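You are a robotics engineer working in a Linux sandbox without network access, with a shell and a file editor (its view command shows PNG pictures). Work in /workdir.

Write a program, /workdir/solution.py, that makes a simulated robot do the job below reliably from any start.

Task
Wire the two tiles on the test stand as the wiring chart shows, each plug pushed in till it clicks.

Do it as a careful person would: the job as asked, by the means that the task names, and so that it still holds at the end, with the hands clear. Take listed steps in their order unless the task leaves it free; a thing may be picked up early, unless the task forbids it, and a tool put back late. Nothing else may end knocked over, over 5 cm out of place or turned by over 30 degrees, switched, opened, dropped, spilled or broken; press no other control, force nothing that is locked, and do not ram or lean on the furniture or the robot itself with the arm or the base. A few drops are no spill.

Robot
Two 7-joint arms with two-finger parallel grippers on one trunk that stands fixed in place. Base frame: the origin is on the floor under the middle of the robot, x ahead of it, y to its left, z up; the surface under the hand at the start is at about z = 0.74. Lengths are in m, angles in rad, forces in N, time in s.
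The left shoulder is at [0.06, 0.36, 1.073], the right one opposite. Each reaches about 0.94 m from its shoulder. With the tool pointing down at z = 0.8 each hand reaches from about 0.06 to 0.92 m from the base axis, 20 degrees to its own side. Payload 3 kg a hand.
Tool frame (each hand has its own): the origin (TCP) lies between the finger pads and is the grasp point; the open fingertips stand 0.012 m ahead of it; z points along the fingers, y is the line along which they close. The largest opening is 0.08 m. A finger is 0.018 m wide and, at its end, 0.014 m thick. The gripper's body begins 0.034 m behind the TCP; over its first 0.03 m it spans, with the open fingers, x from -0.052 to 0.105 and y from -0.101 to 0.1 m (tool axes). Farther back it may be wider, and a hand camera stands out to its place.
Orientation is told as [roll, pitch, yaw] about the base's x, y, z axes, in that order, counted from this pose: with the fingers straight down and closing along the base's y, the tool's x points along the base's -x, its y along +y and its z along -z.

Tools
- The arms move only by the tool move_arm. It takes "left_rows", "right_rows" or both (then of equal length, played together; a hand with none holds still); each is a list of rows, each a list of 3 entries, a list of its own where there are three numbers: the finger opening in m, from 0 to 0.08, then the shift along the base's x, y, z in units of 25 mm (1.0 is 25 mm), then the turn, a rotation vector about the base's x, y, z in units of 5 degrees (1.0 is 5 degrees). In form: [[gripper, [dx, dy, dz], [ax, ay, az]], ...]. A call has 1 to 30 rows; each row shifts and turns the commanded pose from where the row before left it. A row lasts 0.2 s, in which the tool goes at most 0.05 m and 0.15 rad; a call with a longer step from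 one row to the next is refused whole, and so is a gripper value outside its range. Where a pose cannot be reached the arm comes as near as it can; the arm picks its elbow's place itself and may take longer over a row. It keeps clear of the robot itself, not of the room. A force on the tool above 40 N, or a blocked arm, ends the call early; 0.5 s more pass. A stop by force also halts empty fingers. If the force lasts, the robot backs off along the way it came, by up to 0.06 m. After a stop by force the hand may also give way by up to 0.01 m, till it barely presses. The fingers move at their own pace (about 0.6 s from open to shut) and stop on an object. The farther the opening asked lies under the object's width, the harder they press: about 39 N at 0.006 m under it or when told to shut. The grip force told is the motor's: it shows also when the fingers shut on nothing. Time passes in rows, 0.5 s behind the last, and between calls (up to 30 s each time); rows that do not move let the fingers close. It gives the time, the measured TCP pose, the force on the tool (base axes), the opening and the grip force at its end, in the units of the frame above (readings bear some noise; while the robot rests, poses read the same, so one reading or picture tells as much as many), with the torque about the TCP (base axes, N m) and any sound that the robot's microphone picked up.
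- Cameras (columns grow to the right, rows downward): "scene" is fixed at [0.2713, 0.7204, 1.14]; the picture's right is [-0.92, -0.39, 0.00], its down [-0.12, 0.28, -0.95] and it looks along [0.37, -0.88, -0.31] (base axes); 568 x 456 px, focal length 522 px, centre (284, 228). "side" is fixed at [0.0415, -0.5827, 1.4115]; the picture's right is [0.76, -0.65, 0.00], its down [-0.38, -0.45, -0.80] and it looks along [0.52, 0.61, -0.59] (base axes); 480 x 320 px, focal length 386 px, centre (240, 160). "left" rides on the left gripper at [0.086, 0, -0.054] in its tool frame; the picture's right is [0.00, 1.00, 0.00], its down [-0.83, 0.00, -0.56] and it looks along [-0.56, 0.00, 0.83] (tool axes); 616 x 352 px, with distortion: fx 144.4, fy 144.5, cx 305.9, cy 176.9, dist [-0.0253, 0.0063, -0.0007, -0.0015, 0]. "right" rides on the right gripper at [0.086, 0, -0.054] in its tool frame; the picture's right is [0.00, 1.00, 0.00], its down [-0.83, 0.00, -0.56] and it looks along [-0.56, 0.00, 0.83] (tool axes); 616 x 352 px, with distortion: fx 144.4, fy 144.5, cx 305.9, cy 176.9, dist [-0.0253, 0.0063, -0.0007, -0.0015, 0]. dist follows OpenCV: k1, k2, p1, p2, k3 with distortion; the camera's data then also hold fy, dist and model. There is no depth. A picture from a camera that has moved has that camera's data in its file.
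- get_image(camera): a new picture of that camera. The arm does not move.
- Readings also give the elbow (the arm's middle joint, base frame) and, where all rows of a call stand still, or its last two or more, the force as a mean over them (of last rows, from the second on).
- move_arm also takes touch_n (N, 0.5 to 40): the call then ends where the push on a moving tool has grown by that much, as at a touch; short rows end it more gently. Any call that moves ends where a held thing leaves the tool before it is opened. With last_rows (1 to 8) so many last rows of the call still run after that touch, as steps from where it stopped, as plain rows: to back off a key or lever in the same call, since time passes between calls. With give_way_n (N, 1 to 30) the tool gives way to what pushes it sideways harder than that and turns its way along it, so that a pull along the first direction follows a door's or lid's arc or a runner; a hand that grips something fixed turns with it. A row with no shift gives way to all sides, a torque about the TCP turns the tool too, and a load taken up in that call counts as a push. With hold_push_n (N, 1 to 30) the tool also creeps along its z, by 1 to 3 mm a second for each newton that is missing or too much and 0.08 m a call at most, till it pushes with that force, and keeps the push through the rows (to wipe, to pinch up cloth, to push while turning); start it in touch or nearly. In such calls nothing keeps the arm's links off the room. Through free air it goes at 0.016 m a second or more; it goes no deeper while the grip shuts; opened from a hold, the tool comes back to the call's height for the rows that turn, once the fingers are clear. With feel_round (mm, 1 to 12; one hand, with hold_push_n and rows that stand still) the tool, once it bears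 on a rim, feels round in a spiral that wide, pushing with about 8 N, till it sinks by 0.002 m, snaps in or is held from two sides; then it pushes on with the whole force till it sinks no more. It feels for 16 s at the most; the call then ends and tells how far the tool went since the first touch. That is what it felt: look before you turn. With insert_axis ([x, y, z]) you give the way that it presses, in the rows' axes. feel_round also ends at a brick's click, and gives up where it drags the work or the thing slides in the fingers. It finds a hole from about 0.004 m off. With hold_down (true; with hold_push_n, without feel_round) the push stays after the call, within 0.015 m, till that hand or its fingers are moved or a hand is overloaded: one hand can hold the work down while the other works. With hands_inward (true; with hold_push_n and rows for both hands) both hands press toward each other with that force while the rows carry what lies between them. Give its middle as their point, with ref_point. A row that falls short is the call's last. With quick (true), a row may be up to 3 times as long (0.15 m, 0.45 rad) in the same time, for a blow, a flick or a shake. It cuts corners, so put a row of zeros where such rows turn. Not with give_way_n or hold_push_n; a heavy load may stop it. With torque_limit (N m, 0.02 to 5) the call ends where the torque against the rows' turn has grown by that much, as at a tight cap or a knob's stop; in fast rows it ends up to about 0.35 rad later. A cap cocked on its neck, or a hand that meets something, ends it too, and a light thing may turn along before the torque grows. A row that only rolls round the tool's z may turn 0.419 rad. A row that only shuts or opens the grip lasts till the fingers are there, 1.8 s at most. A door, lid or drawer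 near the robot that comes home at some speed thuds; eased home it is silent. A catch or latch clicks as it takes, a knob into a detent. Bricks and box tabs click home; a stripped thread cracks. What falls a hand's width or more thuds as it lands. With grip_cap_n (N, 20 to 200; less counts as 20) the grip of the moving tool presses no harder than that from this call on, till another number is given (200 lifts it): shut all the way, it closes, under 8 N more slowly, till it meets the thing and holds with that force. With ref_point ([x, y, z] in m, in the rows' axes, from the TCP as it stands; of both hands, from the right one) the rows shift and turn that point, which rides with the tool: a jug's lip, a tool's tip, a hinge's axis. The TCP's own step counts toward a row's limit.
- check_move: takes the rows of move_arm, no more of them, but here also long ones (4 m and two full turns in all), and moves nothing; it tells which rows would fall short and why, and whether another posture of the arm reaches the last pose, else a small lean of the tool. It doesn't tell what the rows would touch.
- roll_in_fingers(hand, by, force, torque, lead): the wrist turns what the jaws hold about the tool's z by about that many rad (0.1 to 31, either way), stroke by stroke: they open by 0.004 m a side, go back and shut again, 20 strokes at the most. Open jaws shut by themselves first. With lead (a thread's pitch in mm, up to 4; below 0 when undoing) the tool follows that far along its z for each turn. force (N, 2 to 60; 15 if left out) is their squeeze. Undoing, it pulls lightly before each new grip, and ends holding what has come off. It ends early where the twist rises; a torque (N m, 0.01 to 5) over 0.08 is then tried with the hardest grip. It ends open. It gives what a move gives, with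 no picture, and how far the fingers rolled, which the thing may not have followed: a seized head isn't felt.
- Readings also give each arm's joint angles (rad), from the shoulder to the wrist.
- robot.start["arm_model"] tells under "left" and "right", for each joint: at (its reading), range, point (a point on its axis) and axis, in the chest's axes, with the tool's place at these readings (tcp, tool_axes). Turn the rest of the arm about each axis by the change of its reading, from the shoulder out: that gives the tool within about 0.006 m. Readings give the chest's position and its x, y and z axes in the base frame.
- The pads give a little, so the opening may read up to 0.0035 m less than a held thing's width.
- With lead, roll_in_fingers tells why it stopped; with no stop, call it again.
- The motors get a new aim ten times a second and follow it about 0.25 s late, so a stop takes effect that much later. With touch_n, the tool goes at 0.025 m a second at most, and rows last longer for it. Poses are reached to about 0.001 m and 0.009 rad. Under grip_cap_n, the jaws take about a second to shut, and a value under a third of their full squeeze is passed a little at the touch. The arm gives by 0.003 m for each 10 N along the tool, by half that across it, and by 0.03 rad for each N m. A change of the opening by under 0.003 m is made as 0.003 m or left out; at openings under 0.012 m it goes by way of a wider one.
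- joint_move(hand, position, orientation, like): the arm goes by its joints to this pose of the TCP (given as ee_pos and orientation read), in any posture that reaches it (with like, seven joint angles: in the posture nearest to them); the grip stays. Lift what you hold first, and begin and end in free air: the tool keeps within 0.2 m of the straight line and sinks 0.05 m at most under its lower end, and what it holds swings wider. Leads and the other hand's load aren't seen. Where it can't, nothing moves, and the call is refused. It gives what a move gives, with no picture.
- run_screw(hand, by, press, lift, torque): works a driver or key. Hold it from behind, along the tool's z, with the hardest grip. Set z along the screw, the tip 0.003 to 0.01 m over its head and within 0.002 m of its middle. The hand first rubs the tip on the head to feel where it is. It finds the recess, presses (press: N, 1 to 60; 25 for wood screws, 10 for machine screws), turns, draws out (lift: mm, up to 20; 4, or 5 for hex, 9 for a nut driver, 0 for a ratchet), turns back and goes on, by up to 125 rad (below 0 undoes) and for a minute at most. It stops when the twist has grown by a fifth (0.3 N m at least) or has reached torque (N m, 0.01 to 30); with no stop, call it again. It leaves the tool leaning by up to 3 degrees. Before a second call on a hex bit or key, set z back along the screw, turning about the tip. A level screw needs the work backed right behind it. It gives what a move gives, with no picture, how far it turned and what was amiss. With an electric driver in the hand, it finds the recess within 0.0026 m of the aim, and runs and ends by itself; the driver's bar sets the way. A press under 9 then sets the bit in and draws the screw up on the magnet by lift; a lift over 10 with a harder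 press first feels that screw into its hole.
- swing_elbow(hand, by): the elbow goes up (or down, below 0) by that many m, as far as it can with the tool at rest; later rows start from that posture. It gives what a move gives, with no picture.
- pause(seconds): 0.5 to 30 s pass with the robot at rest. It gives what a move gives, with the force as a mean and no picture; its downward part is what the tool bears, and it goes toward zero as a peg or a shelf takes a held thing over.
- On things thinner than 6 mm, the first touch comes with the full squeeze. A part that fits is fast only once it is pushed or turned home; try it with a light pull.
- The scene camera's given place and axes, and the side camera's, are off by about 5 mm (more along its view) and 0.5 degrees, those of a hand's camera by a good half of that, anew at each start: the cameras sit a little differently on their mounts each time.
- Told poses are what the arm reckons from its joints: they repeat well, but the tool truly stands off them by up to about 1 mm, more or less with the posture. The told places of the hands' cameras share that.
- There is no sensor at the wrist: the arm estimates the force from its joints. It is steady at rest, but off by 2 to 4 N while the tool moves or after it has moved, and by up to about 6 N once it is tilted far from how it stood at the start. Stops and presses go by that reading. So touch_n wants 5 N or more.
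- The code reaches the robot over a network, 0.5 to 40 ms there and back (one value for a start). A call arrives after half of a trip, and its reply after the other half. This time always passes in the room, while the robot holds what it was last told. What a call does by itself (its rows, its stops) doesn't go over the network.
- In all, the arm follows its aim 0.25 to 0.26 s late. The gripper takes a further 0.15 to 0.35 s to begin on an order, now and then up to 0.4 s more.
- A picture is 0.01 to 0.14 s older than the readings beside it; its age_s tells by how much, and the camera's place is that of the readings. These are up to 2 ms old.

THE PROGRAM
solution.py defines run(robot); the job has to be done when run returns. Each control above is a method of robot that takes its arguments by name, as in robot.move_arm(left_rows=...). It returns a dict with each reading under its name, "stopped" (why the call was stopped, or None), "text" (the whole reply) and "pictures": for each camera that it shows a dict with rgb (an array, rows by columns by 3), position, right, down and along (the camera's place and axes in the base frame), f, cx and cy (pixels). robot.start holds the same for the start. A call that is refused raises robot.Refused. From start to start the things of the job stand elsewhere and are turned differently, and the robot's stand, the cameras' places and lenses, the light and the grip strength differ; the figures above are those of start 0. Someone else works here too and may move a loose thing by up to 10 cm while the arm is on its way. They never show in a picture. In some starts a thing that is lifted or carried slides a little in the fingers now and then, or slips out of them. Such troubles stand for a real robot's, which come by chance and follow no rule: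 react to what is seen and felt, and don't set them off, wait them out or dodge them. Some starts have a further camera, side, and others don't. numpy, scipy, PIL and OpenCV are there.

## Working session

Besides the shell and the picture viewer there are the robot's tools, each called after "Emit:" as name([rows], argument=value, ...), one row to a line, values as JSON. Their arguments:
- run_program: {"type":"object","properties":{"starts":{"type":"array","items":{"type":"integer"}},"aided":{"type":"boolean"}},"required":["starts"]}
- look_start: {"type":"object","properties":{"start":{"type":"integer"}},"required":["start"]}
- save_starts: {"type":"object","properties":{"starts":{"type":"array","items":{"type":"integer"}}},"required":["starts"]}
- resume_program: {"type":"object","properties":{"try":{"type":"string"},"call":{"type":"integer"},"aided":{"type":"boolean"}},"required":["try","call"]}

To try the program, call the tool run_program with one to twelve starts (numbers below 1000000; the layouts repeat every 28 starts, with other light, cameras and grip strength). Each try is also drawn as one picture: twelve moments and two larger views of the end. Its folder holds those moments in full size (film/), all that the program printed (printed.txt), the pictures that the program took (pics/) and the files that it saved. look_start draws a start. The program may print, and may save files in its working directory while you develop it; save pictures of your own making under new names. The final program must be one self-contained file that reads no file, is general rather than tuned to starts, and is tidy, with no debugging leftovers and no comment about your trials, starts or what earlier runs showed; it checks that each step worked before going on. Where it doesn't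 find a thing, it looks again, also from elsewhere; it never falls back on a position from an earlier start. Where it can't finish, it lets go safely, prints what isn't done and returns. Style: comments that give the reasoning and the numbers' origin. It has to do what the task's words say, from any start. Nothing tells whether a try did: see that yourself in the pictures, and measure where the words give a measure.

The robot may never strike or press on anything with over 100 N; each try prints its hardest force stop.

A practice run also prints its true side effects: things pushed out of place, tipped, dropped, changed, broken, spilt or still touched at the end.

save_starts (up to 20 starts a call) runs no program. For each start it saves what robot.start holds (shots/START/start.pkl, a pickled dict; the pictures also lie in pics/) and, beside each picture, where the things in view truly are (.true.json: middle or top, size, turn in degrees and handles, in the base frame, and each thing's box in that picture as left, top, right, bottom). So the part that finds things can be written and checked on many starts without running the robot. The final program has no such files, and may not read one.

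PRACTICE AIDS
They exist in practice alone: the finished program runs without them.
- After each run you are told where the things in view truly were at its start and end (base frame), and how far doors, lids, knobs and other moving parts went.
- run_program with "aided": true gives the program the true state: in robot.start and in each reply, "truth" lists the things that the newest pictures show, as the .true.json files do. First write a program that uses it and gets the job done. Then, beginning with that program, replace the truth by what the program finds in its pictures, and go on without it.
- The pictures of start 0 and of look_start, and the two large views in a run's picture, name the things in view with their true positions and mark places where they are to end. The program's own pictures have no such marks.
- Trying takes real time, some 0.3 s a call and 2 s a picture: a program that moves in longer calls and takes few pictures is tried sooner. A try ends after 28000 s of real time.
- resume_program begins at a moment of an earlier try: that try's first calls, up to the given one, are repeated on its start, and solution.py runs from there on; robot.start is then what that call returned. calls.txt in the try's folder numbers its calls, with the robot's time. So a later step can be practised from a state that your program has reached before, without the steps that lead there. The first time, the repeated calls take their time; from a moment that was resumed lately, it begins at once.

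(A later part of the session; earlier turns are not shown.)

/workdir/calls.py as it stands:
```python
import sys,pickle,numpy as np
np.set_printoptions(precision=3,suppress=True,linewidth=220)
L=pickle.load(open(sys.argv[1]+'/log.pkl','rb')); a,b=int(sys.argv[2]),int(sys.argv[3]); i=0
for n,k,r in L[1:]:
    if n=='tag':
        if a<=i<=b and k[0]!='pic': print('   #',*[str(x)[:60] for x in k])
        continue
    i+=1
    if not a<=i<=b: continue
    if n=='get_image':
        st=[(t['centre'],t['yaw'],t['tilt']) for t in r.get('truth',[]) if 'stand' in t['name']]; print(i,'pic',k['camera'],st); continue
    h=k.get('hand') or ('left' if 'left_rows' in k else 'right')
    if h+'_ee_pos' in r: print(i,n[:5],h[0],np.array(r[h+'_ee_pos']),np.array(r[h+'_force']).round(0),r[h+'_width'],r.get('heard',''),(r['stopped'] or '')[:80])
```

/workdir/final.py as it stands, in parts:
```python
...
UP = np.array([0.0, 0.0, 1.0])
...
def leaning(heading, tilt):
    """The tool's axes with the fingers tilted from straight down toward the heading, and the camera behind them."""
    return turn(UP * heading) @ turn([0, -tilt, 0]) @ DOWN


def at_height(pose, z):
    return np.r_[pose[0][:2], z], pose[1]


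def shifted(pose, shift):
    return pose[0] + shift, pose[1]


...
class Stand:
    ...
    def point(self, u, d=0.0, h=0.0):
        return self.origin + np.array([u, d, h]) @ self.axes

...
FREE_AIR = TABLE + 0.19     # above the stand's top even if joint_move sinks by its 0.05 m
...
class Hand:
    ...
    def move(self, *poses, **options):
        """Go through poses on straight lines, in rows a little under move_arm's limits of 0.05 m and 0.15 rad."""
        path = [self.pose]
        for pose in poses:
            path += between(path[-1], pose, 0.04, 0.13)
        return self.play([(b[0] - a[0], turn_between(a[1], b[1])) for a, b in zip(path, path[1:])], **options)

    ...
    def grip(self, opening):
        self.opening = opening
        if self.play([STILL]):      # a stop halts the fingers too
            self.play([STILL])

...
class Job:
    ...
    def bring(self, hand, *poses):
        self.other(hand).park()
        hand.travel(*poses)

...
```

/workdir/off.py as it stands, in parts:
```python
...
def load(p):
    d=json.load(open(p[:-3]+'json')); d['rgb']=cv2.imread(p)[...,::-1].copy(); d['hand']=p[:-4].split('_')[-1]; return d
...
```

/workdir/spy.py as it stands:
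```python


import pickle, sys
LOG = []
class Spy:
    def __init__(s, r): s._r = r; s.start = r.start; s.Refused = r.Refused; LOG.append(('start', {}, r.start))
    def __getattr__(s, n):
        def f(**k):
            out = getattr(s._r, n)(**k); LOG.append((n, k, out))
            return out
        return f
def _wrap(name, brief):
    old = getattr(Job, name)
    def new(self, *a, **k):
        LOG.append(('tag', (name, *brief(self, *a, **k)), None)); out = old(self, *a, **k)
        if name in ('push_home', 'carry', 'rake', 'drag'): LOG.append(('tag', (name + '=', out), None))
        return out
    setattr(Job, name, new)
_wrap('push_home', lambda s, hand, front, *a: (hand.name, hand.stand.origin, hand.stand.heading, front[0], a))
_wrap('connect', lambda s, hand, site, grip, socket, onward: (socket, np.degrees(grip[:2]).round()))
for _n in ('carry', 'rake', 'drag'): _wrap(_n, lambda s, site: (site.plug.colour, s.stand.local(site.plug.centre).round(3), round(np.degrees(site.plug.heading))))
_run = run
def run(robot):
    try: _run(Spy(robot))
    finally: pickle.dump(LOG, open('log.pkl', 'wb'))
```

```bash
cd /workdir && cp final.py solution.py && for s in 111 86 139 130 167 158; do python calls.py runs/029_start$s 0 9999 > /tmp/c$s.txt; echo $s: $(grep -E "# (drag|carry|rake)= True" /tmp/c$s.txt | tr -d '#= ' | sed 's/True//'); done
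```

```text
111:
86:
139:
130:
167:
158:Traceback (most recent call last):
  File "/workdir/calls.py", line 3, in <module>
    L=pickle.load(open(sys.argv[1]+'/log.pkl','rb')); a,b=int(sys.argv[2]),int(sys.argv[3]); i=0
                  ~~~~^^^^^^^^^^^^^^^^^^^^^^^^^^^^^
FileNotFoundError: [Errno 2] No such file or directory: 'runs/029_start111/log.pkl'
Traceback (most recent call last):
  File "/workdir/calls.py", line 3, in <module>
    L=pickle.load(open(sys.argv[1]+'/log.pkl','rb')); a,b=int(sys.argv[2]),int(sys.argv[3]); i=0
                  ~~~~^^^^^^^^^^^^^^^^^^^^^^^^^^^^^
FileNotFoundError: [Errno 2] No such file or directory: 'runs/029_start86/log.pkl'
Traceback (most recent call last):
  File "/workdir/calls.py", line 3, in <module>
    L=pickle.load(open(sys.argv[1]+'/log.pkl','rb')); a,b=int(sys.argv[2]),int(sys.argv[3]); i=0
                  ~~~~^^^^^^^^^^^^^^^^^^^^^^^^^^^^^
FileNotFoundError: [Errno 2] No such file or directory: 'runs/029_start139/log.pkl'
Traceback (most recent call last):
  File "/workdir/calls.py", line 3, in <module>
    L=pickle.load(open(sys.argv[1]+'/log.pkl','rb')); a,b=int(sys.argv[2]),int(sys.argv[3]); i=0
                  ~~~~^^^^^^^^^^^^^^^^^^^^^^^^^^^^^
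FileNotFoundError: [Errno 2] No such file or directory: 'runs/029_start130/log.pkl'
Traceback (most recent call last):
  File "/workdir/calls.py", line 3, in <module>
    L=pickle.load(open(sys.argv[1]+'/log.pkl','rb')); a,b=int(sys.argv[2]),int(sys.argv[3]); i=0
                  ~~~~^^^^^^^^^^^^^^^^^^^^^^^^^^^^^
FileNotFoundError: [Errno 2] No such file or directory: 'runs/029_start167/log.pkl'
Traceback (most recent call last):
  File "/workdir/calls.py", line 3, in <module>
    L=pickle.load(open(sys.argv[1]+'/log.pkl','rb')); a,b=int(sys.argv[2]),int(sys.argv[3]); i=0
                  ~~~~^^^^^^^^^^^^^^^^^^^^^^^^^^^^^
FileNotFoundError: [Errno 2] No such file or directory: 'runs/029_start158/log.pkl'
```

```bash
cd /workdir && for s in 111 86 139 130 167 158; do python calls.py runs/030_start$s 0 9999 > /tmp/c$s.txt; echo $s: $(grep -E "# (drag|carry|rake)= True" /tmp/c$s.txt | tr -d '#= ' | sed 's/True//'); done
cat > e6.py <<'EOF'
import sys,pickle,numpy as np,cv2
T=[]
for s in (139,130):
    L=pickle.load(open(f'runs/030_start{s}/log.pkl','rb')); k=0; want=0
    for n,a,r in L[1:]:
        if n=='tag' and a[0]=='connect': k+=1; want=3 if k<=3 else 0; print(s,a) if k<=3 else 0
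        if n=='get_image' and want:
            want-=1
            if want==0:
                im=r['pictures'][a['camera']]['rgb'][::-1,::-1,::-1][40:240,200:420]; T.append(cv2.resize(im,None,fx=2,fy=2,interpolation=cv2.INTER_CUBIC))
cv2.imwrite('v/m.png',np.vstack([np.hstack(T[:3]),np.hstack(T[3:6])]))
EOF
python e6.py
```

```text
111: drag drag
86: carry drag drag
139: carry carry
130: drag drag drag
167: drag
158: drag drag
139 ('connect', 'driver DATA', array([ 0., 27.]))
139 ('connect', 'tile A IN', array([ 0., 27.]))
139 ('connect', 'tile A IN', array([ 0., 23.]))
130 ('connect', 'driver DATA', array([ 0., 27.]))
130 ('connect', 'driver DATA', array([ 0., 27.]))
130 ('connect', 'tile A IN', array([ 0., 27.]))
```

View /workdir/v/m.png

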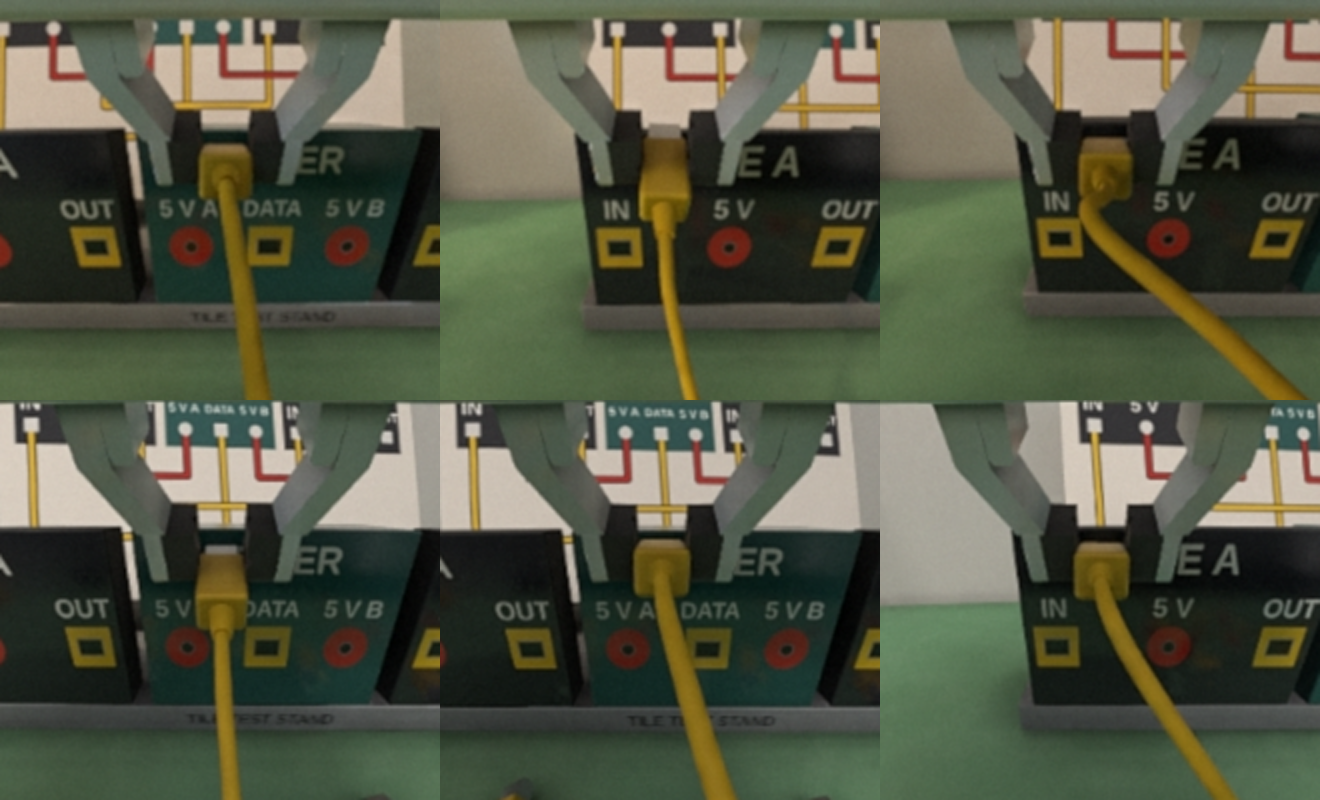

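```bash
cd /workdir && cat > e7.py <<'EOF'
import sys,pickle,numpy as np,cv2,glob
T=[]
for run in [r for p in sys.argv[1:] for r in sorted(glob.glob(p))]:
    L=pickle.load(open(run+'/log.pkl','rb')); last=None; want=False; k=0
    def crop(r,a,t):
        im=r['pictures'][a['camera']]['rgb'][::-1,::-1,::-1][90:330,190:590].copy(); cv2.putText(im,t,(3,230),0,0.5,(255,255,255),1); return im
    for n,a,r in L[1:]:
        if n=='tag' and a[0]=='drag': before=last
        if n=='tag' and a[0]=='drag=' and a[1]: want=True; k+=1
        if n=='get_image':
            last=(r,a)
            if want: T+=[crop(*before,f'{run[14:]} drag {k}'),crop(r,a,'after')]; want=False
while len(T)%4: T.append(T[0]*0)
cv2.imwrite('v/m.png',cv2.resize(np.vstack([np.hstack(T[i:i+4]) for i in range(0,len(T),4)]),None,fx=0.9,fy=0.9,interpolation=cv2.INTER_AREA))
EOF
python e7.py 'runs/030_*'; grep -B8 -A2 -E "# (rake|drag) " /tmp/c130.txt | grep -E "drag|force|touch|block" | head; cat inj.py
```

```text
   # drag red [-0.12   0.088 -0.055] 74
   # drag red [-0.044  0.109 -0.055] -49
   # drag red [ 0.039  0.09  -0.055] 14


_move = Hand.move
_count = [0]
def _dropping(self, *poses, **options):
    """practice only: lets the plug go near the end of some carries"""
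    if self.holding and len(poses) == 3 and options.get('touch_n') == TUG and self.read('width') > 0.008 and poses[-1][0][2] > TABLE + 0.1:
        _count[0] += 1
        if _count[0] in DROPS:
            share = 0.5 if _count[0] % 2 else 0.95
            path = between(poses[1], poses[2], 0.005, 0.05)
            _move(self, poses[0], poses[1], path[int(share * (len(path) - 1))], **options)
            self.grip(0.03); self.grip(0); print('injected drop', _count[0]); LOG.append(('tag', ('drop',), None))
            return True
    return _move(self, *poses, **options)
Hand.move = _dropping
DROPS = (1, 4, 7, 10)
```

View /workdir/v/m.png

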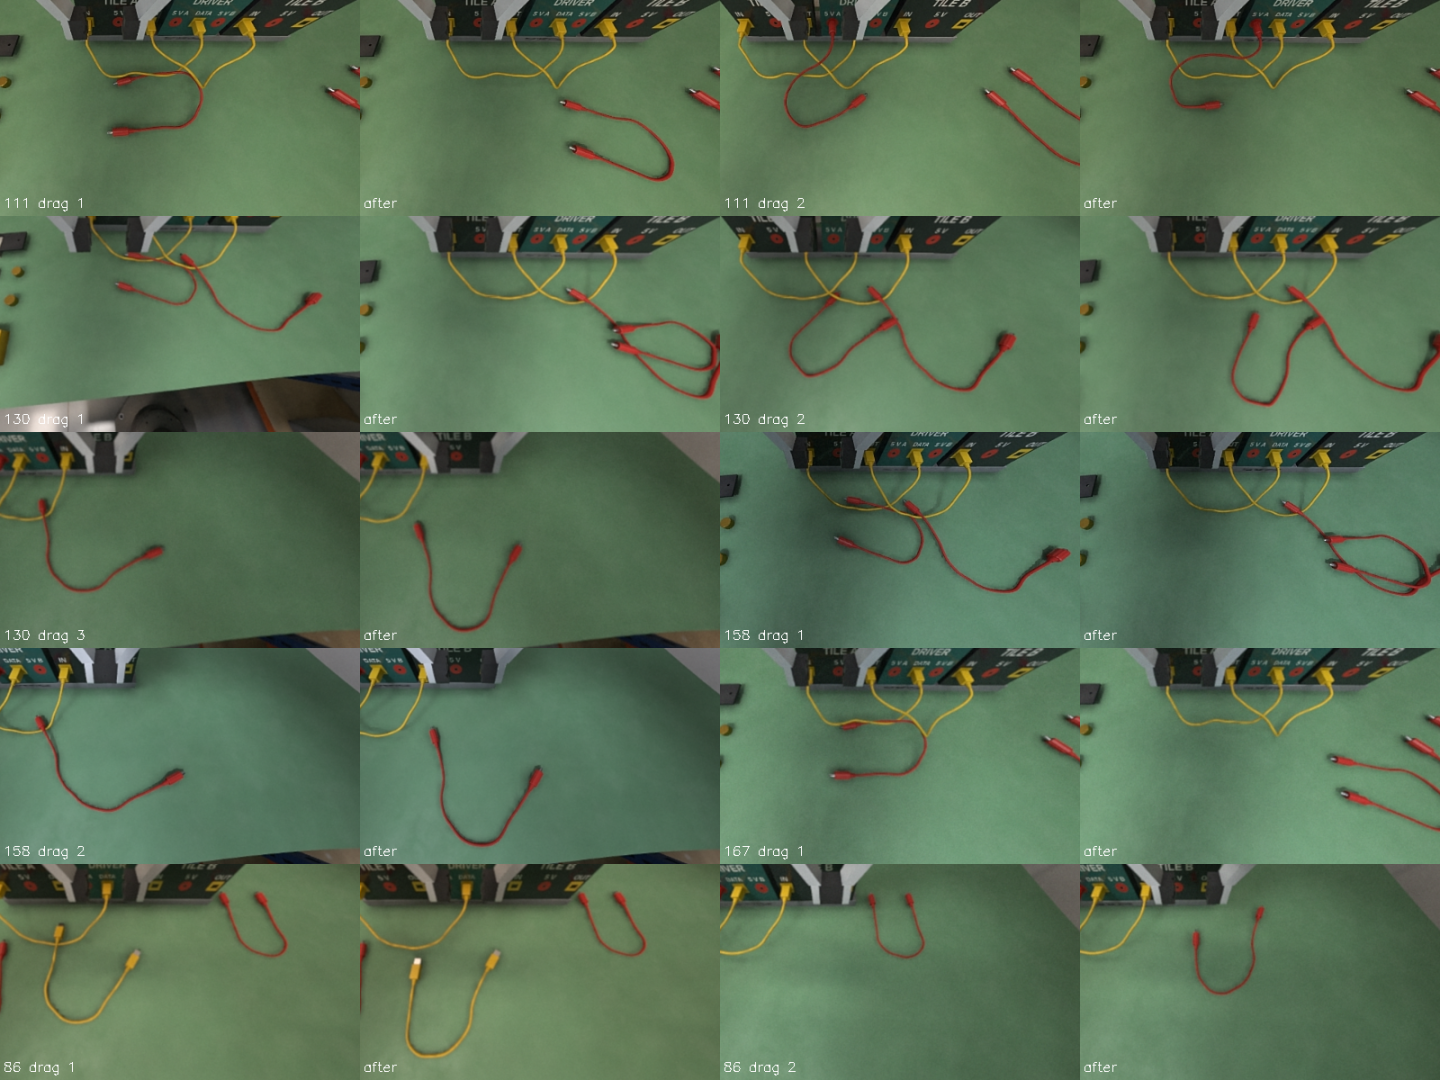

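```bash
cd /workdir && cat > inj2.py <<'EOF'


_wire = Job.wire
_done = []
def _shoving(self, colour, link):
    """practice only: shoves one end of the stand before each red link"""
    if colour == 'red' and link not in _done:
        _done.append(link); hand = self.right if len(_done) == 1 else self.left
        st = self.stand; p = st.point(-hand.side * 0.19, 0.04, 0.042), leaning(st.heading, rad(30))
        self.bring(hand, shifted(p, UP * 0.1), p); hand.opening = 0; hand.move(p)
        hand.move(shifted(p, st.inward * 0.055), touch_n=25); hand.move(p); hand.move(at_height(p, FREE_AIR)); hand.grip(0.026); print('injected shove')
    return _wire(self, colour, link)
Job.wire = _shoving
EOF
cat final.py spy.py inj2.py > solution.py
```

```text
(no output)
```

Emit:
run_program(starts=[4,10], aided=true)

```text
start 4: the program ran to its end; ended at 607 s after 405 calls; force stops 1, the hardest at 40 N; side effects: none; picture: runs/031_start4/film.png
truly, at the start (base frame, m): power lead middle [0.694, 0.325, 0.743]; power plug middle [0.8, 0.329, 0.747], turned -115.0 degrees; power plug middle [0.76, 0.242, 0.747], turned -115.0 degrees; data lead middle [0.622, 0.031, 0.743]; data plug middle [0.711, 0.071, 0.747], turned -83.0 degrees; data plug middle [0.722, -0.025, 0.747], turned -83.0 degrees; data lead middle [0.551, -0.069, 0.743]; data plug middle [0.649, -0.025, 0.747], turned -92.0 degrees; data plug middle [0.645, -0.121, 0.747], turned -92.0 degrees; power lead middle [0.571, -0.229, 0.743]; power plug middle [0.674, -0.205, 0.747], turned -104.0 degrees; power plug middle [0.652, -0.298, 0.747], turned -104.0 degrees; thumb nut middle [0.62, 0.418, 0.747], turned -90.0 degrees
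truly, at the end (base frame, m): power lead middle [0.75, 0.018, 0.802]; power plug middle [0.785, -0.005, 0.802], turned -82.0 degrees; power plug middle [0.781, 0.11, 0.802], turned -88.0 degrees; data lead middle [0.707, 0.067, 0.784]; data plug middle [0.781, 0.172, 0.802], turned -86.0 degrees; data plug middle [0.788, -0.049, 0.802], turned -90.0 degrees; data lead middle [0.703, -0.051, 0.786]; data plug middle [0.785, 0.048, 0.802], turned -87.0 degrees; data plug middle [0.79, -0.147, 0.802], turned -90.0 degrees; power lead middle [0.711, -0.143, 0.784]; power plug middle [0.79, -0.209, 0.802], turned -90.0 degrees; power plug middle [0.786, -0.093, 0.802], turned -88.0 degrees; thumb nut middle [0.62, 0.418, 0.747], turned -90.0 degrees; controller card middle [0.618, 0.48, 0.747], turned -90.0 degrees; sign surround middle [0.53, 0.585, 0.752], turned -90.0 degrees; red dot matrix block middle [0.618, 0.545, 0.747], turned -80.0 degrees
injected shove
injected shove
All four leads clicked home.

start 10: the program ran to its end; ended at 650 s after 425 calls; force stops 2, the hardest at 40 N; side effects: none; picture: runs/031_start10/film.png
truly, at the start (base frame, m): power lead middle [0.542, 0.247, 0.743]; power plug middle [0.612, 0.328, 0.747], turned -68.0 degrees; power plug middle [0.648, 0.239, 0.747], turned -68.0 degrees; data lead middle [0.556, 0.086, 0.743]; data plug middle [0.644, 0.148, 0.747], turned -81.0 degrees; data plug middle [0.659, 0.053, 0.747], turned -81.0 degrees; data lead middle [0.575, -0.096, 0.743]; data plug middle [0.67, -0.047, 0.747], turned -89.0 degrees; data plug middle [0.672, -0.143, 0.747], turned -89.0 degrees; power lead middle [0.634, -0.297, 0.743]; power plug middle [0.727, -0.246, 0.747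], turned -88.0 degrees; power plug middle [0.731, -0.341, 0.747], turned -88.0 degrees; thumb nut middle [0.57, 0.468, 0.747], turned -90.0 degrees
truly, at the end (base frame, m): power lead middle [0.654, 0.147, 0.79]; power plug middle [0.738, 0.099, 0.802], turned -87.0 degrees; power plug middle [0.728, 0.213, 0.802], turned -82.0 degrees; data lead middle [0.657, 0.158, 0.784]; data plug middle [0.725, 0.275, 0.802], turned -83.0 degrees; data plug middle [0.744, 0.055, 0.802], turned -87.0 degrees; data lead middle [0.671, 0.052, 0.779]; data plug middle [0.752, -0.043, 0.802], turned -87.0 degrees; data plug middle [0.736, 0.152, 0.802], turned -84.0 degrees; power lead middle [0.674, -0.041, 0.782]; power plug middle [0.755, -0.105, 0.801], turned -87.0 degrees; power plug middle [0.746, 0.01, 0.802], turned -85.0 degrees; thumb nut middle [0.57, 0.468, 0.747], turned -90.0 degrees; controller card middle [0.568, 0.53, 0.747], turned -90.0 degrees; thumb nut middle [0.64, 0.468, 0.747], turned -90.0 degrees; buzzer middle [0.64, 0.53, 0.753], turned -90.0 degrees
tile A IN - driver DATA: the plug sits askew in the fingers
injected shove
injected shove
All four leads clicked home.
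```

```bash
cd /workdir && cp final.py solution.py; for r in runs/031_*; do python calls.py $r 0 9999 | grep -o "pic .*\[(.*" | sed 's/pic [a-z]* //' | uniq | tr '\n' ' '; echo; done
```

```text
[([0.797, 0.059, 0.801], -85.0, 0)] [([0.799, 0.059, 0.801], -85.0, 0)] 
[([0.841, -0.047, 0.801], -89.0, 0)] [([0.843, -0.048, 0.801], -88.0, 0)] 
```

```bash
cd /workdir && cmp final.py solution.py && wc final.py && ls && cat inj2.py
```

```text
 1473 10588 82242 final.py
aided1.py
base.py
build.sh
cal1.py
calls.py
chk.py
cr.py
d1.py
d2.py
d3.py
d4.py
d5.py
d6.py
e1.py
e2.py
e3.py
e4.py
e5.py
e6.py
e7.py
ev.py
ev2.py
ev3.py
ev4.py
ev5.py
ev6.py
ev7.py
ev8.py
ev9.py
fin
final.py
first.py
geo.py
hs.py
inj.py
inj2.py
jump.py
kin.py
lay.py
mc.py
mk.sh
mkset.py
mont.py
mp.py
off.py
old
ov.py
pf.py
pic.py
pics
replay.py
runs
shots
sm.py
solution.py
spy.py
src
st1.py
st2.py
start0
sum.py
t1.py
t2.py
t3.py
t4.py
t5.py
t6.py
t_col.py
t_kin.py
t_kin2.py
t_wb.py
tags.py
tp.py
tr.py
tt.py
uc.py
v


_wire = Job.wire
_done = []
def _shoving(self, colour, link):
    """practice only: shoves one end of the stand before each red link"""
    if colour == 'red' and link not in _done:
        _done.append(link); hand = self.right if len(_done) == 1 else self.left
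        st = self.stand; p = st.point(-hand.side * 0.19, 0.04, 0.042), leaning(st.heading, rad(30))
        self.bring(hand, shifted(p, UP * 0.1), p); hand.opening = 0; hand.move(p)
        hand.move(shifted(p, st.inward * 0.055), touch_n=25); hand.move(p); hand.move(at_height(p, FREE_AIR)); hand.grip(0.026); print('injected shove')
    return _wire(self, colour, link)
Job.wire = _shoving
```

```bash
cd /workdir && sed -n 1,420p final.py
```

```text
"""Wire the two tiles on the test stand as the wiring chart shows.

Each of the eight plugs goes through the same steps:
  1. A hand camera looks down on the bench. The loose plugs are found, and paired by following their cords.
  2. A plug that the fingers cannot get at, or that the next cord would bury, is first moved to a free place.
  3. One hand takes the plug by its body, brings it before the socket and looks at how it sits in the fingers.
  4. The other hand holds the light stand down while the first pushes the plug in, until the click is heard.
A step that does not work raises Setback. The hands then let go, and the job goes on from a new look at the bench.

Units are m, rad and N. A pose is (place, axes) in the base frame, with the axes as the columns of a matrix.
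Places near the stand are given as u (to the right along its face), d (out from the face), h (above the sockets).
"""
from collections import namedtuple
from contextlib import contextmanager, suppress
from itertools import combinations, product

import cv2
import numpy as np
from numpy import radians as rad
from scipy.ndimage import map_coordinates
from scipy.optimize import least_squares
from scipy.spatial.transform import Rotation

# ----------------------------------------------------------------------------------------------------------------------
# The things of the job. Their sizes are measured in the hand cameras' pictures; their places are found each time.
# ----------------------------------------------------------------------------------------------------------------------

TABLE = 0.74                     # the bench top, from the robot's description
SOCKET_HEIGHT = 0.062            # the row of sockets above the bench
STAND_BOX = ((-0.25, -0.085, -SOCKET_HEIGHT), (0.25, 0.0, 0.06))        # two opposite corners, as u, d, h
SOCKETS = {"tile A IN": -0.222, "tile A 5V": -0.160, "tile A OUT": -0.098,          # u of each socket
           "driver 5V A": -0.044, "driver DATA": 0.0, "driver 5V B": 0.044,
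           "tile B IN": 0.098, "tile B 5V": 0.160, "tile B OUT": 0.222}

# What the chart shows: yellow leads carry data, red ones 5 V, and tile B OUT stays free. Yellow comes first, because
# the red leads join nearer sockets, so that their slack stands out before the yellow sockets between them.
CHART = [("yellow", ("tile A IN", "driver DATA")), ("yellow", ("tile A OUT", "tile B IN")),
         ("red", ("tile A 5V", "driver 5V A")), ("red", ("driver 5V B", "tile B 5V"))]
COLOURS = ("yellow", "red")
OTHER_COLOUR = {"yellow": "red", "red": "yellow"}
SOCKET_COLOUR = {name: "red" if "5V" in name else "yellow" for name in SOCKETS}

CORD = 0.305                                 # a cord's length between the strain reliefs
TAIL = 0.024                                 # from the middle of a plug's body back to where the cord comes out
TIP = {"yellow": 0.026, "red": 0.024}        # from the middle of the body forward to the tip of the metal nose
WIDTH = {"yellow": 0.0151, "red": 0.0125}    # the opening that the gripper reads when it holds the body
LYING = 0.007                                # the axis of a lying plug above the bench: half of the body's height

# ----------------------------------------------------------------------------------------------------------------------
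# Geometry
# ----------------------------------------------------------------------------------------------------------------------

UP = np.array([0.0, 0.0, 1.0])
DOWN = np.diag([-1.0, 1.0, -1.0])            # the tool's axes at orientation [0, 0, 0]


def along(heading):
    return np.array([np.cos(heading), np.sin(heading), 0.0])


def wrap(angle):
    return (angle + np.pi) % (2 * np.pi) - np.pi


def lack(value, wanted):
    """By how much a value falls short of the wanted one, or 0."""
    return np.maximum(0, wanted - value)


def turn(vector):
    return cv2.Rodrigues(np.asarray(vector, float))[0]


def turn_between(a, b):
    return Rotation.from_matrix(b @ a.T).as_rotvec()


def leaning(heading, tilt):
    """The tool's axes with the fingers tilted from straight down toward the heading, and the camera behind them."""
    return turn(UP * heading) @ turn([0, -tilt, 0]) @ DOWN


def at_height(pose, z):
    return np.r_[pose[0][:2], z], pose[1]


def shifted(pose, shift):
    return pose[0] + shift, pose[1]


def between(a, b, step, angle):
    """The poses on the straight way from a (left out) to b, no farther apart than the step and the angle."""
    shift, spin = b[0] - a[0], turn_between(a[1], b[1])
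    n = int(max(1, np.ceil(np.linalg.norm(shift) / step), np.ceil(np.linalg.norm(spin) / angle)))
    return [(a[0] + shift * k / n, turn(spin * k / n) @ a[1]) for k in range(1, n + 1)]


def box_points(*spans):
    """Points that fill a box, at most 12 mm apart: less than a plug's width, so that no plug slips between them."""
    axes = [np.linspace(a, b, int(np.ceil((b - a) / 0.012)) + 1) for a, b in spans]
    return np.stack(np.meshgrid(*axes), -1).reshape(-1, 3)


def lattice(origin, a, b, span_a, span_b, step):
    """A raster of points on a plane, with its columns along a and its rows along b."""
    columns, rows = np.meshgrid(np.arange(*span_a, step), np.arange(*span_b, step))
    return origin + columns[..., None] * a + rows[..., None] * b


class Stand:
    """The stand's frame. The origin is the mouth of the DATA socket, and the heading is the way the plugs go in."""

    def __init__(self, origin, heading):
        self.origin, self.heading = np.array(origin, float), heading
        self.inward, self.right = along(heading), along(heading - np.pi / 2)
        self.axes = np.array([self.right, -self.inward, UP])

    def point(self, u, d=0.0, h=0.0):
        return self.origin + np.array([u, d, h]) @ self.axes

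    def lying(self, u, d=0.0):
        """The middle of a plug that lies on the bench there."""
        return self.point(u, d, LYING - SOCKET_HEIGHT)

    def local(self, points):
        return (points - self.origin) @ self.axes.T


class Plug:
    """A plug: the middle of its body, where its nose points (pitch > 0 is nose up), and its socket if it is in one."""

    def __init__(self, colour, centre, heading, pitch=0.0, socket=None):
        self.colour, self.centre, self.heading, self.pitch = colour, np.array(centre, float), wrap(heading), pitch
        self.axes = turn(UP * heading) @ turn([0, -pitch, 0])
        self.socket, self.likeness = socket, 0.0

    def coincides(self, other):
        """Two plugs cannot be nearer than a body's width, so these are two findings of one."""
        return np.linalg.norm(self.centre - other.centre) < 0.013


# ----------------------------------------------------------------------------------------------------------------------
# Pictures. Only the hand cameras are used: they come near enough for the 2 mm that a socket forgives.
# ----------------------------------------------------------------------------------------------------------------------

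def ramp(x, zero, one):
    return np.clip((x - zero) / (one - zero), 0, 1)


def distance_to(mask):
    return cv2.distanceTransform((~mask).astype(np.uint8), cv2.DIST_L2, 5)


def colour_cast(rgb):
    """A camera's tint: that of the picture's grey pixels (walls, chart, gripper) that are neither dark nor washed out.

    The mat, which fills half of the picture, is greener than grey by 0.26. A tint is not even half as green.
    """
    logs = np.log(rgb.reshape(-1, 3).astype(np.float32) + 4)
    (r, g, b), bright = logs.T, logs.mean(1)
    grey = (np.abs(g - (r + b) / 2) < 0.13) & (np.abs(r - b) < 0.6)
    grey &= (bright > np.percentile(bright, 25)) & (logs.max(1) < np.log(254))
    return np.exp(np.median((logs - bright[:, None])[grey], 0)) if grey.any() else np.ones(3)


class Camera:
    """A hand camera in its tool's frame. Its error (a shift and a turn) is what the mount is off the told place."""

    def __init__(self, picture, tool):
        axes = Rotation.from_matrix([picture["right"], picture["down"], picture["along"]]).as_matrix()
        self.place, self.axes = (np.array(picture["position"]) - tool[0]) @ tool[1], axes @ tool[1]
        self.error = np.zeros(6)
        self.focal = np.array([picture["f"], picture.get("fy", picture["f"])])
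        self.middle = np.array([picture["cx"], picture["cy"]])
        self.dist = np.array(picture.get("dist", np.zeros(5)), float)
        self.cast = colour_cast(picture["rgb"])


class View:
    """A picture with the tool's pose, and maps of how red and how yellow each pixel is, from 0 to 1."""

    def __init__(self, rgb, camera, tool):
        self.camera, self.tool = camera, tool
        self.rgb = rgb / camera.cast
        # Ratios of the channels do not change with the light; the 4 keeps the grain of dark pixels out of them.
        # The ramps run from just above the green mat and the grey things to just below the leads' own colours.
        r, g, b = np.log(self.rgb + 4).transpose(2, 0, 1)
        self.maps = {"red": ramp(r - g - 0.6 * np.maximum(g - b - 0.2, 0), 0.05, 0.35),
                     "yellow": ramp(np.minimum(r, g) - b, 0.3, 0.75) * ramp(r - g, 0.65, 0.45),
                     "warmth": self.rgb[..., 0] - self.rgb[..., 2]}

    def silhouette(self, colour, pale):
        """The map of a colour with edges that stay in place however blurred the picture is."""
        hue, warmth = self.maps[colour], self.maps["warmth"]
        if pale:        # a plug in the fingers is shaded and glossy, and there is only the dark stand behind it
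            r, g, b = np.log(self.rgb + 12).transpose(2, 0, 1)
            hue = {"red": ramp(r - g - 0.6 * np.maximum(g - b - 0.15, 0), 0.04, 0.16),
                   "yellow": ramp(np.minimum(r, g) - b, 0.17, 0.32) * ramp(r - g, 0.55, 0.35)}[colour]
        # Warmth mixes linearly in a blur, so the true edge lies where it has fallen to about half of that nearby.
        full = np.maximum(cv2.dilate(cv2.GaussianBlur(warmth, (0, 0), 0.7), np.ones((5, 5))), 10)
        return np.maximum(np.minimum(hue, ramp(warmth / full, 0.225, 0.725)), cv2.erode(hue, np.ones((5, 5))))

    @property
    def eye(self):
        return self.tool[0] + self.tool[1] @ (self.camera.place + self.camera.error[:3])

    @property
    def axes(self):
        """The picture's right, down and along, as rows."""
        return turn(self.camera.error[3:]) @ self.camera.axes @ self.tool[1].T

    def project(self, points):
        """Pixels by OpenCV's lens model. It folds back far outside the picture, so such points are marked as out."""
        seen = (points - self.eye) @ self.axes.T
        flat = seen[..., :2] / np.maximum(seen[..., 2:], 1e-4)
        x, y = np.moveaxis(np.clip(flat, -3, 3), -1, 0)
        k1, k2, p1, p2, k3 = self.camera.dist
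        r = x * x + y * y
        scale = 1 + r * (k1 + r * (k2 + r * k3))
        bent = np.stack([x * scale + 2 * p1 * x * y + p2 * (r + 2 * x * x),
                         y * scale + p1 * (r + 2 * y * y) + 2 * p2 * x * y], -1)
        return np.where(np.abs(flat) < 3, bent * self.camera.focal + self.camera.middle, -99)

    def rays(self, pixels):
        bent = (pixels - self.camera.middle) / self.camera.focal
        flat = cv2.undistortPoints(bent[:, None], np.eye(3), self.camera.dist)[:, 0]
        rays = np.c_[flat, np.ones(len(flat))] @ self.axes
        return rays / np.linalg.norm(rays, axis=1)[:, None]

    def sample(self, name, points):
        """A map's values at points in the room. Over a lattice, that is a picture without perspective."""
        return map_coordinates(self.maps[name], np.moveaxis(self.project(points), -1, 0)[::-1], order=1)

    def shows(self, points, border=8):
        pixels = self.project(points)
        return ((pixels > border) & (pixels < np.array(self.rgb.shape[1::-1]) - border)).all(-1)


# ----------------------------------------------------------------------------------------------------------------------
# Finding the stand by its sockets
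# ----------------------------------------------------------------------------------------------------------------------

def search_stand(view):
    """Slide the row of coloured sockets over all that the arms reach. Gives (score, stand); a socket adds up to 1."""
    step = 0.002
    points = lattice(UP * (TABLE + SOCKET_HEIGHT), along(0), along(np.pi / 2), (0.35, 1.1), (-0.65, 0.65), step)
    spots = {}
    for colour in COLOURS:      # spots of a socket's size stand out, large patches of the same colour do not
        image = view.sample(colour, points)
        fine, coarse = (cv2.GaussianBlur(image, (0, 0), size / step) for size in (0.006, 0.03))
        spots[colour] = np.tanh(2.5 * (fine - coarse))
    best = (0, None)
    for heading in rad(np.arange(-30, 31)):
        cells = along(heading - np.pi / 2)[1::-1] / step
        score = sum(np.roll(spots[SOCKET_COLOUR[name]], -np.round(u * cells).astype(int), (0, 1))
                    for name, u in SOCKETS.items())
        if score.max() > best[0]:
            best = (score.max(), Stand(points.reshape(-1, 3)[score.argmax()], heading))
    return best


def socket_pattern(colour):
    """An empty socket from the front, 0.5 mm a pixel: 24 mm across, with a 6 mm round or a 13 by 9 mm square hole."""
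    x, y = np.abs(np.meshgrid(*[(np.arange(64) - 31.5) * 0.5] * 2))
    if colour == "red":
        shape = (np.hypot(x, y) < 12) & (np.hypot(x, y) > 3)
    else:
        shape = (np.maximum(x, y) < 12) & ((x > 6.5) | (y > 4.5))
    return cv2.GaussianBlur(shape.astype(np.float32), (0, 0), 1.5)


def sight_sockets(view, stand, names):
    """(view, name, pixel) for each of these sockets that shows, empty and unhidden, near its expected place."""
    sightings, step = [], 0.0005
    slack = 28                  # 14 mm each way: well under half of the distance between two sockets
    span = (-(31.5 + slack) * step, (32 + slack) * step)
    for name in names:
        middle = stand.point(SOCKETS[name])
        if not view.shows(middle, 15):
            continue
        face = view.sample("warmth", lattice(middle, stand.right, UP, span, span, step))
        match = cv2.matchTemplate(face, socket_pattern(SOCKET_COLOUR[name]), cv2.TM_CCOEFF_NORMED)
        y, x = np.unravel_index(match.argmax(), match.shape)
        # A plug or a cord in front spoils the match. The peak of a good one is refined by a parabola.
        if match[y, x] > 0.84 and 0 < x < 2 * slack and 0 < y < 2 * slack:
            dx, dy = (0.5 * (a - c) / (a - 2 * b + c - 1e-9)
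                      for a, b, c in (match[y, x - 1:x + 2], match[y - 1:y + 2, x]))
            offset = step * ((x + dx - slack) * stand.right + (y + dy - slack) * UP)
            sightings.append((view, name, view.project(middle + offset)))
    return sightings


def sockets_in_place(view, stand):
    """How many sockets show their colour where they should be, be it their own or that of a plug in them."""
    face = lattice(stand.origin, stand.right, UP, (-0.009, 0.01), (-0.009, 0.01), 0.003)
    return sum(view.sample(SOCKET_COLOUR[name], face + u * stand.right).mean() > 0.3 for name, u in SOCKETS.items())


def fit_stand(stand, sightings, doubt, camera=None):
    """Fit the stand, which may be off by the doubt, to sightings. Gives it with the median miss in pixels.

    With a camera, that camera's error is fitted too, which takes views from several places and angles.
    """
    by_view = {}
    for view, name, pixel in sightings:
        by_view.setdefault(view, []).append([SOCKETS[name], *pixel])
    tables = [(view, np.array(rows)) for view, rows in by_view.items()]

    def moved(x):
        return Stand(stand.origin + x[:3], stand.heading + x[3])

    def misses(x):
        if camera:
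            camera.error = x[4:]
        guess = moved(x)
        return np.vstack([view.project(guess.origin + rows[:, :1] * guess.right) - rows[:, 1:]
                          for view, rows in tables])

    # The height is known from the bench, and the stand's ends lie 0.25 m from its middle. The robot's description
    # puts a hand camera about 3 mm and 0.3 degrees off. A sighting is taken to be good to 0.4 pixels.
    spread = np.r_[doubt, doubt, min(doubt, 0.003), doubt / 0.25, [0.003] * 3 + [0.006] * 3 if camera else []]
    x = least_squares(lambda x: np.r_[misses(x).ravel() / 0.4, x / spread], np.zeros(len(spread)),
                      x_scale=spread, loss="soft_l1").x
    return moved(x), np.median(np.linalg.norm(misses(x), axis=1))


# ----------------------------------------------------------------------------------------------------------------------
# Finding plugs, by laying the silhouette of a model over the picture
# ----------------------------------------------------------------------------------------------------------------------

def prism(length, width, height=None):
    """Half of each kind of edge of a box or, without a height, of an eight-sided rod."""
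    if height:
        return np.diag([length, width, height]) / 2
    side = width * np.tan(np.pi / 8) / 2
    return np.array([[length / 2, 0, 0]] + [[0, side * np.cos(a), side * np.sin(a)] for a in np.arange(4) * np.pi / 4])


# The coloured parts of a plug, each with its place along the axis: body, strain relief and the first bit of cord.
SOLIDS = {colour: [(0, body), (-0.019, prism(0.010, 0.007)), (-0.029, prism(0.010, 0.004))]
          for colour, body in (("yellow", prism(0.027, 0.0157, 0.0135)), ("red", prism(0.026, 0.0134)))}


def passing_distance(rays, offset, edges):
    """How far each ray passes outside a prism at this offset from the eye; below 0 where it goes through.

    A ray and an edge span a plane. The ray misses where such a plane has the whole prism on one side.
    """
    products = np.cross(edges[:, None], np.vstack([offset, edges])).reshape(-1, 3)
    triple = np.abs(rays @ products.T).reshape(len(rays), len(edges), -1)
    sine = np.sqrt(np.maximum((edges ** 2).sum(1) - (rays @ edges.T) ** 2, 1e-12))
    return ((2 * triple[..., 0] - triple.sum(-1)) / sine).max(1)


class Patch:
    """The pixels of one view round a plug. Those where a lead of the other colour may hide it do not count."""

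    def __init__(self, view, plug, close, pale):
        around = plug.centre + box_points((-0.04, 0.028), (-0.018, 0.018), (-0.016, 0.016)) @ plug.axes.T
        window = np.zeros(view.rgb.shape[:2], np.uint8)
        cv2.fillConvexPoly(window, cv2.convexHull(view.project(around).round().astype(np.int32)), 1)
        rows, columns = np.nonzero(window)
        self.eye, self.solids = view.eye, SOLIDS[plug.colour]
        self.pixel = (plug.centre - self.eye) @ view.axes[2] / view.camera.focal[0]
        image, weight = view.silhouette(plug.colour, pale), 1 - view.maps[OTHER_COLOUR[plug.colour]]
        if close:       # from nearby only the rigid body counts: whatever is thinner than 10 mm bends, and is left out
            radius = 0.005 / self.pixel
            thin = (image > 0.5) & (distance_to(distance_to(image <= 0.5) > radius) > radius + 2)
            weight, self.solids = weight * (distance_to(thin) > 3), self.solids[:1]
        self.rays = view.rays(np.c_[columns, rows].astype(float))
        self.seen, self.weight = image[rows, columns], weight[rows, columns]

    def outside(self, plug):
        """Each pixel's distance from the model's silhouette, in pixels."""
        return np.min([passing_distance(self.rays, plug.centre + plug.axes[:, 0] * at - self.eye, edges @ plug.axes.T)
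                       for at, edges in self.solids], 0) / self.pixel

    def misses(self, outside, blur):
        """Model less picture, with large differences damped, since a neighbour may reach into the patch."""
        miss = 0.5 - 0.5 * np.tanh(outside / blur) - self.seen
        return self.weight * miss / np.sqrt(1 + (miss / 0.7) ** 2)

    def likeness(self, plug):
        """How much of the picture the model explains for its area: about 1 for a plug, under 0.5 for mere cord.

        The 0.3 is about the squared, damped miss of a coloured pixel that nothing explains.
        """
        outside = self.outside(plug)
        explained = (self.misses(np.inf, 1) ** 2).sum() - (self.misses(outside, 0.8) ** 2).sum()
        return explained / (0.3 * max(np.sqrt(self.weight[outside < 0] * 0.9 + 0.1).sum(), 1))


def fit_plug(guess, views, spread, close=False, pale=False):
    """Fit a plug to views. The spread tells how far the guess may be off: along, across, up, in heading, in pitch."""
    if not all(view.shows(guess.centre) for view in views):
        return Plug(guess.colour, guess.centre, guess.heading)
    patches = [Patch(view, guess, close, pale) for view in views]
    level, scale = turn(UP * guess.heading), np.diag(spread)[np.array(spread) > 0]

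    def moved(y):
        x = y @ scale
        return Plug(guess.colour, guess.centre + level @ x[:3], guess.heading + x[3], guess.pitch + x[4])

    def misses(y, blur):
        return np.concatenate([patch.misses(patch.outside(moved(y)), blur) for patch in patches] + [0.5 * y])

    y = np.zeros(len(scale))
    for blur in (2.5, 0.8):     # a soft edge draws the model in from afar, a sharp one then settles it
        y = least_squares(misses, y, args=(blur,), ftol=1e-3, max_nfev=15).x
    found = moved(y)
    found.likeness = min(patch.likeness(found) for patch in patches)
    return found


def likeliest(plugs):
    return max(plugs, key=lambda plug: plug.likeness)


def hidden_from(eye, stand, points, seated):
    """Which points on the bench are seen through the stand, or through a seated plug that would pass for loose."""
```

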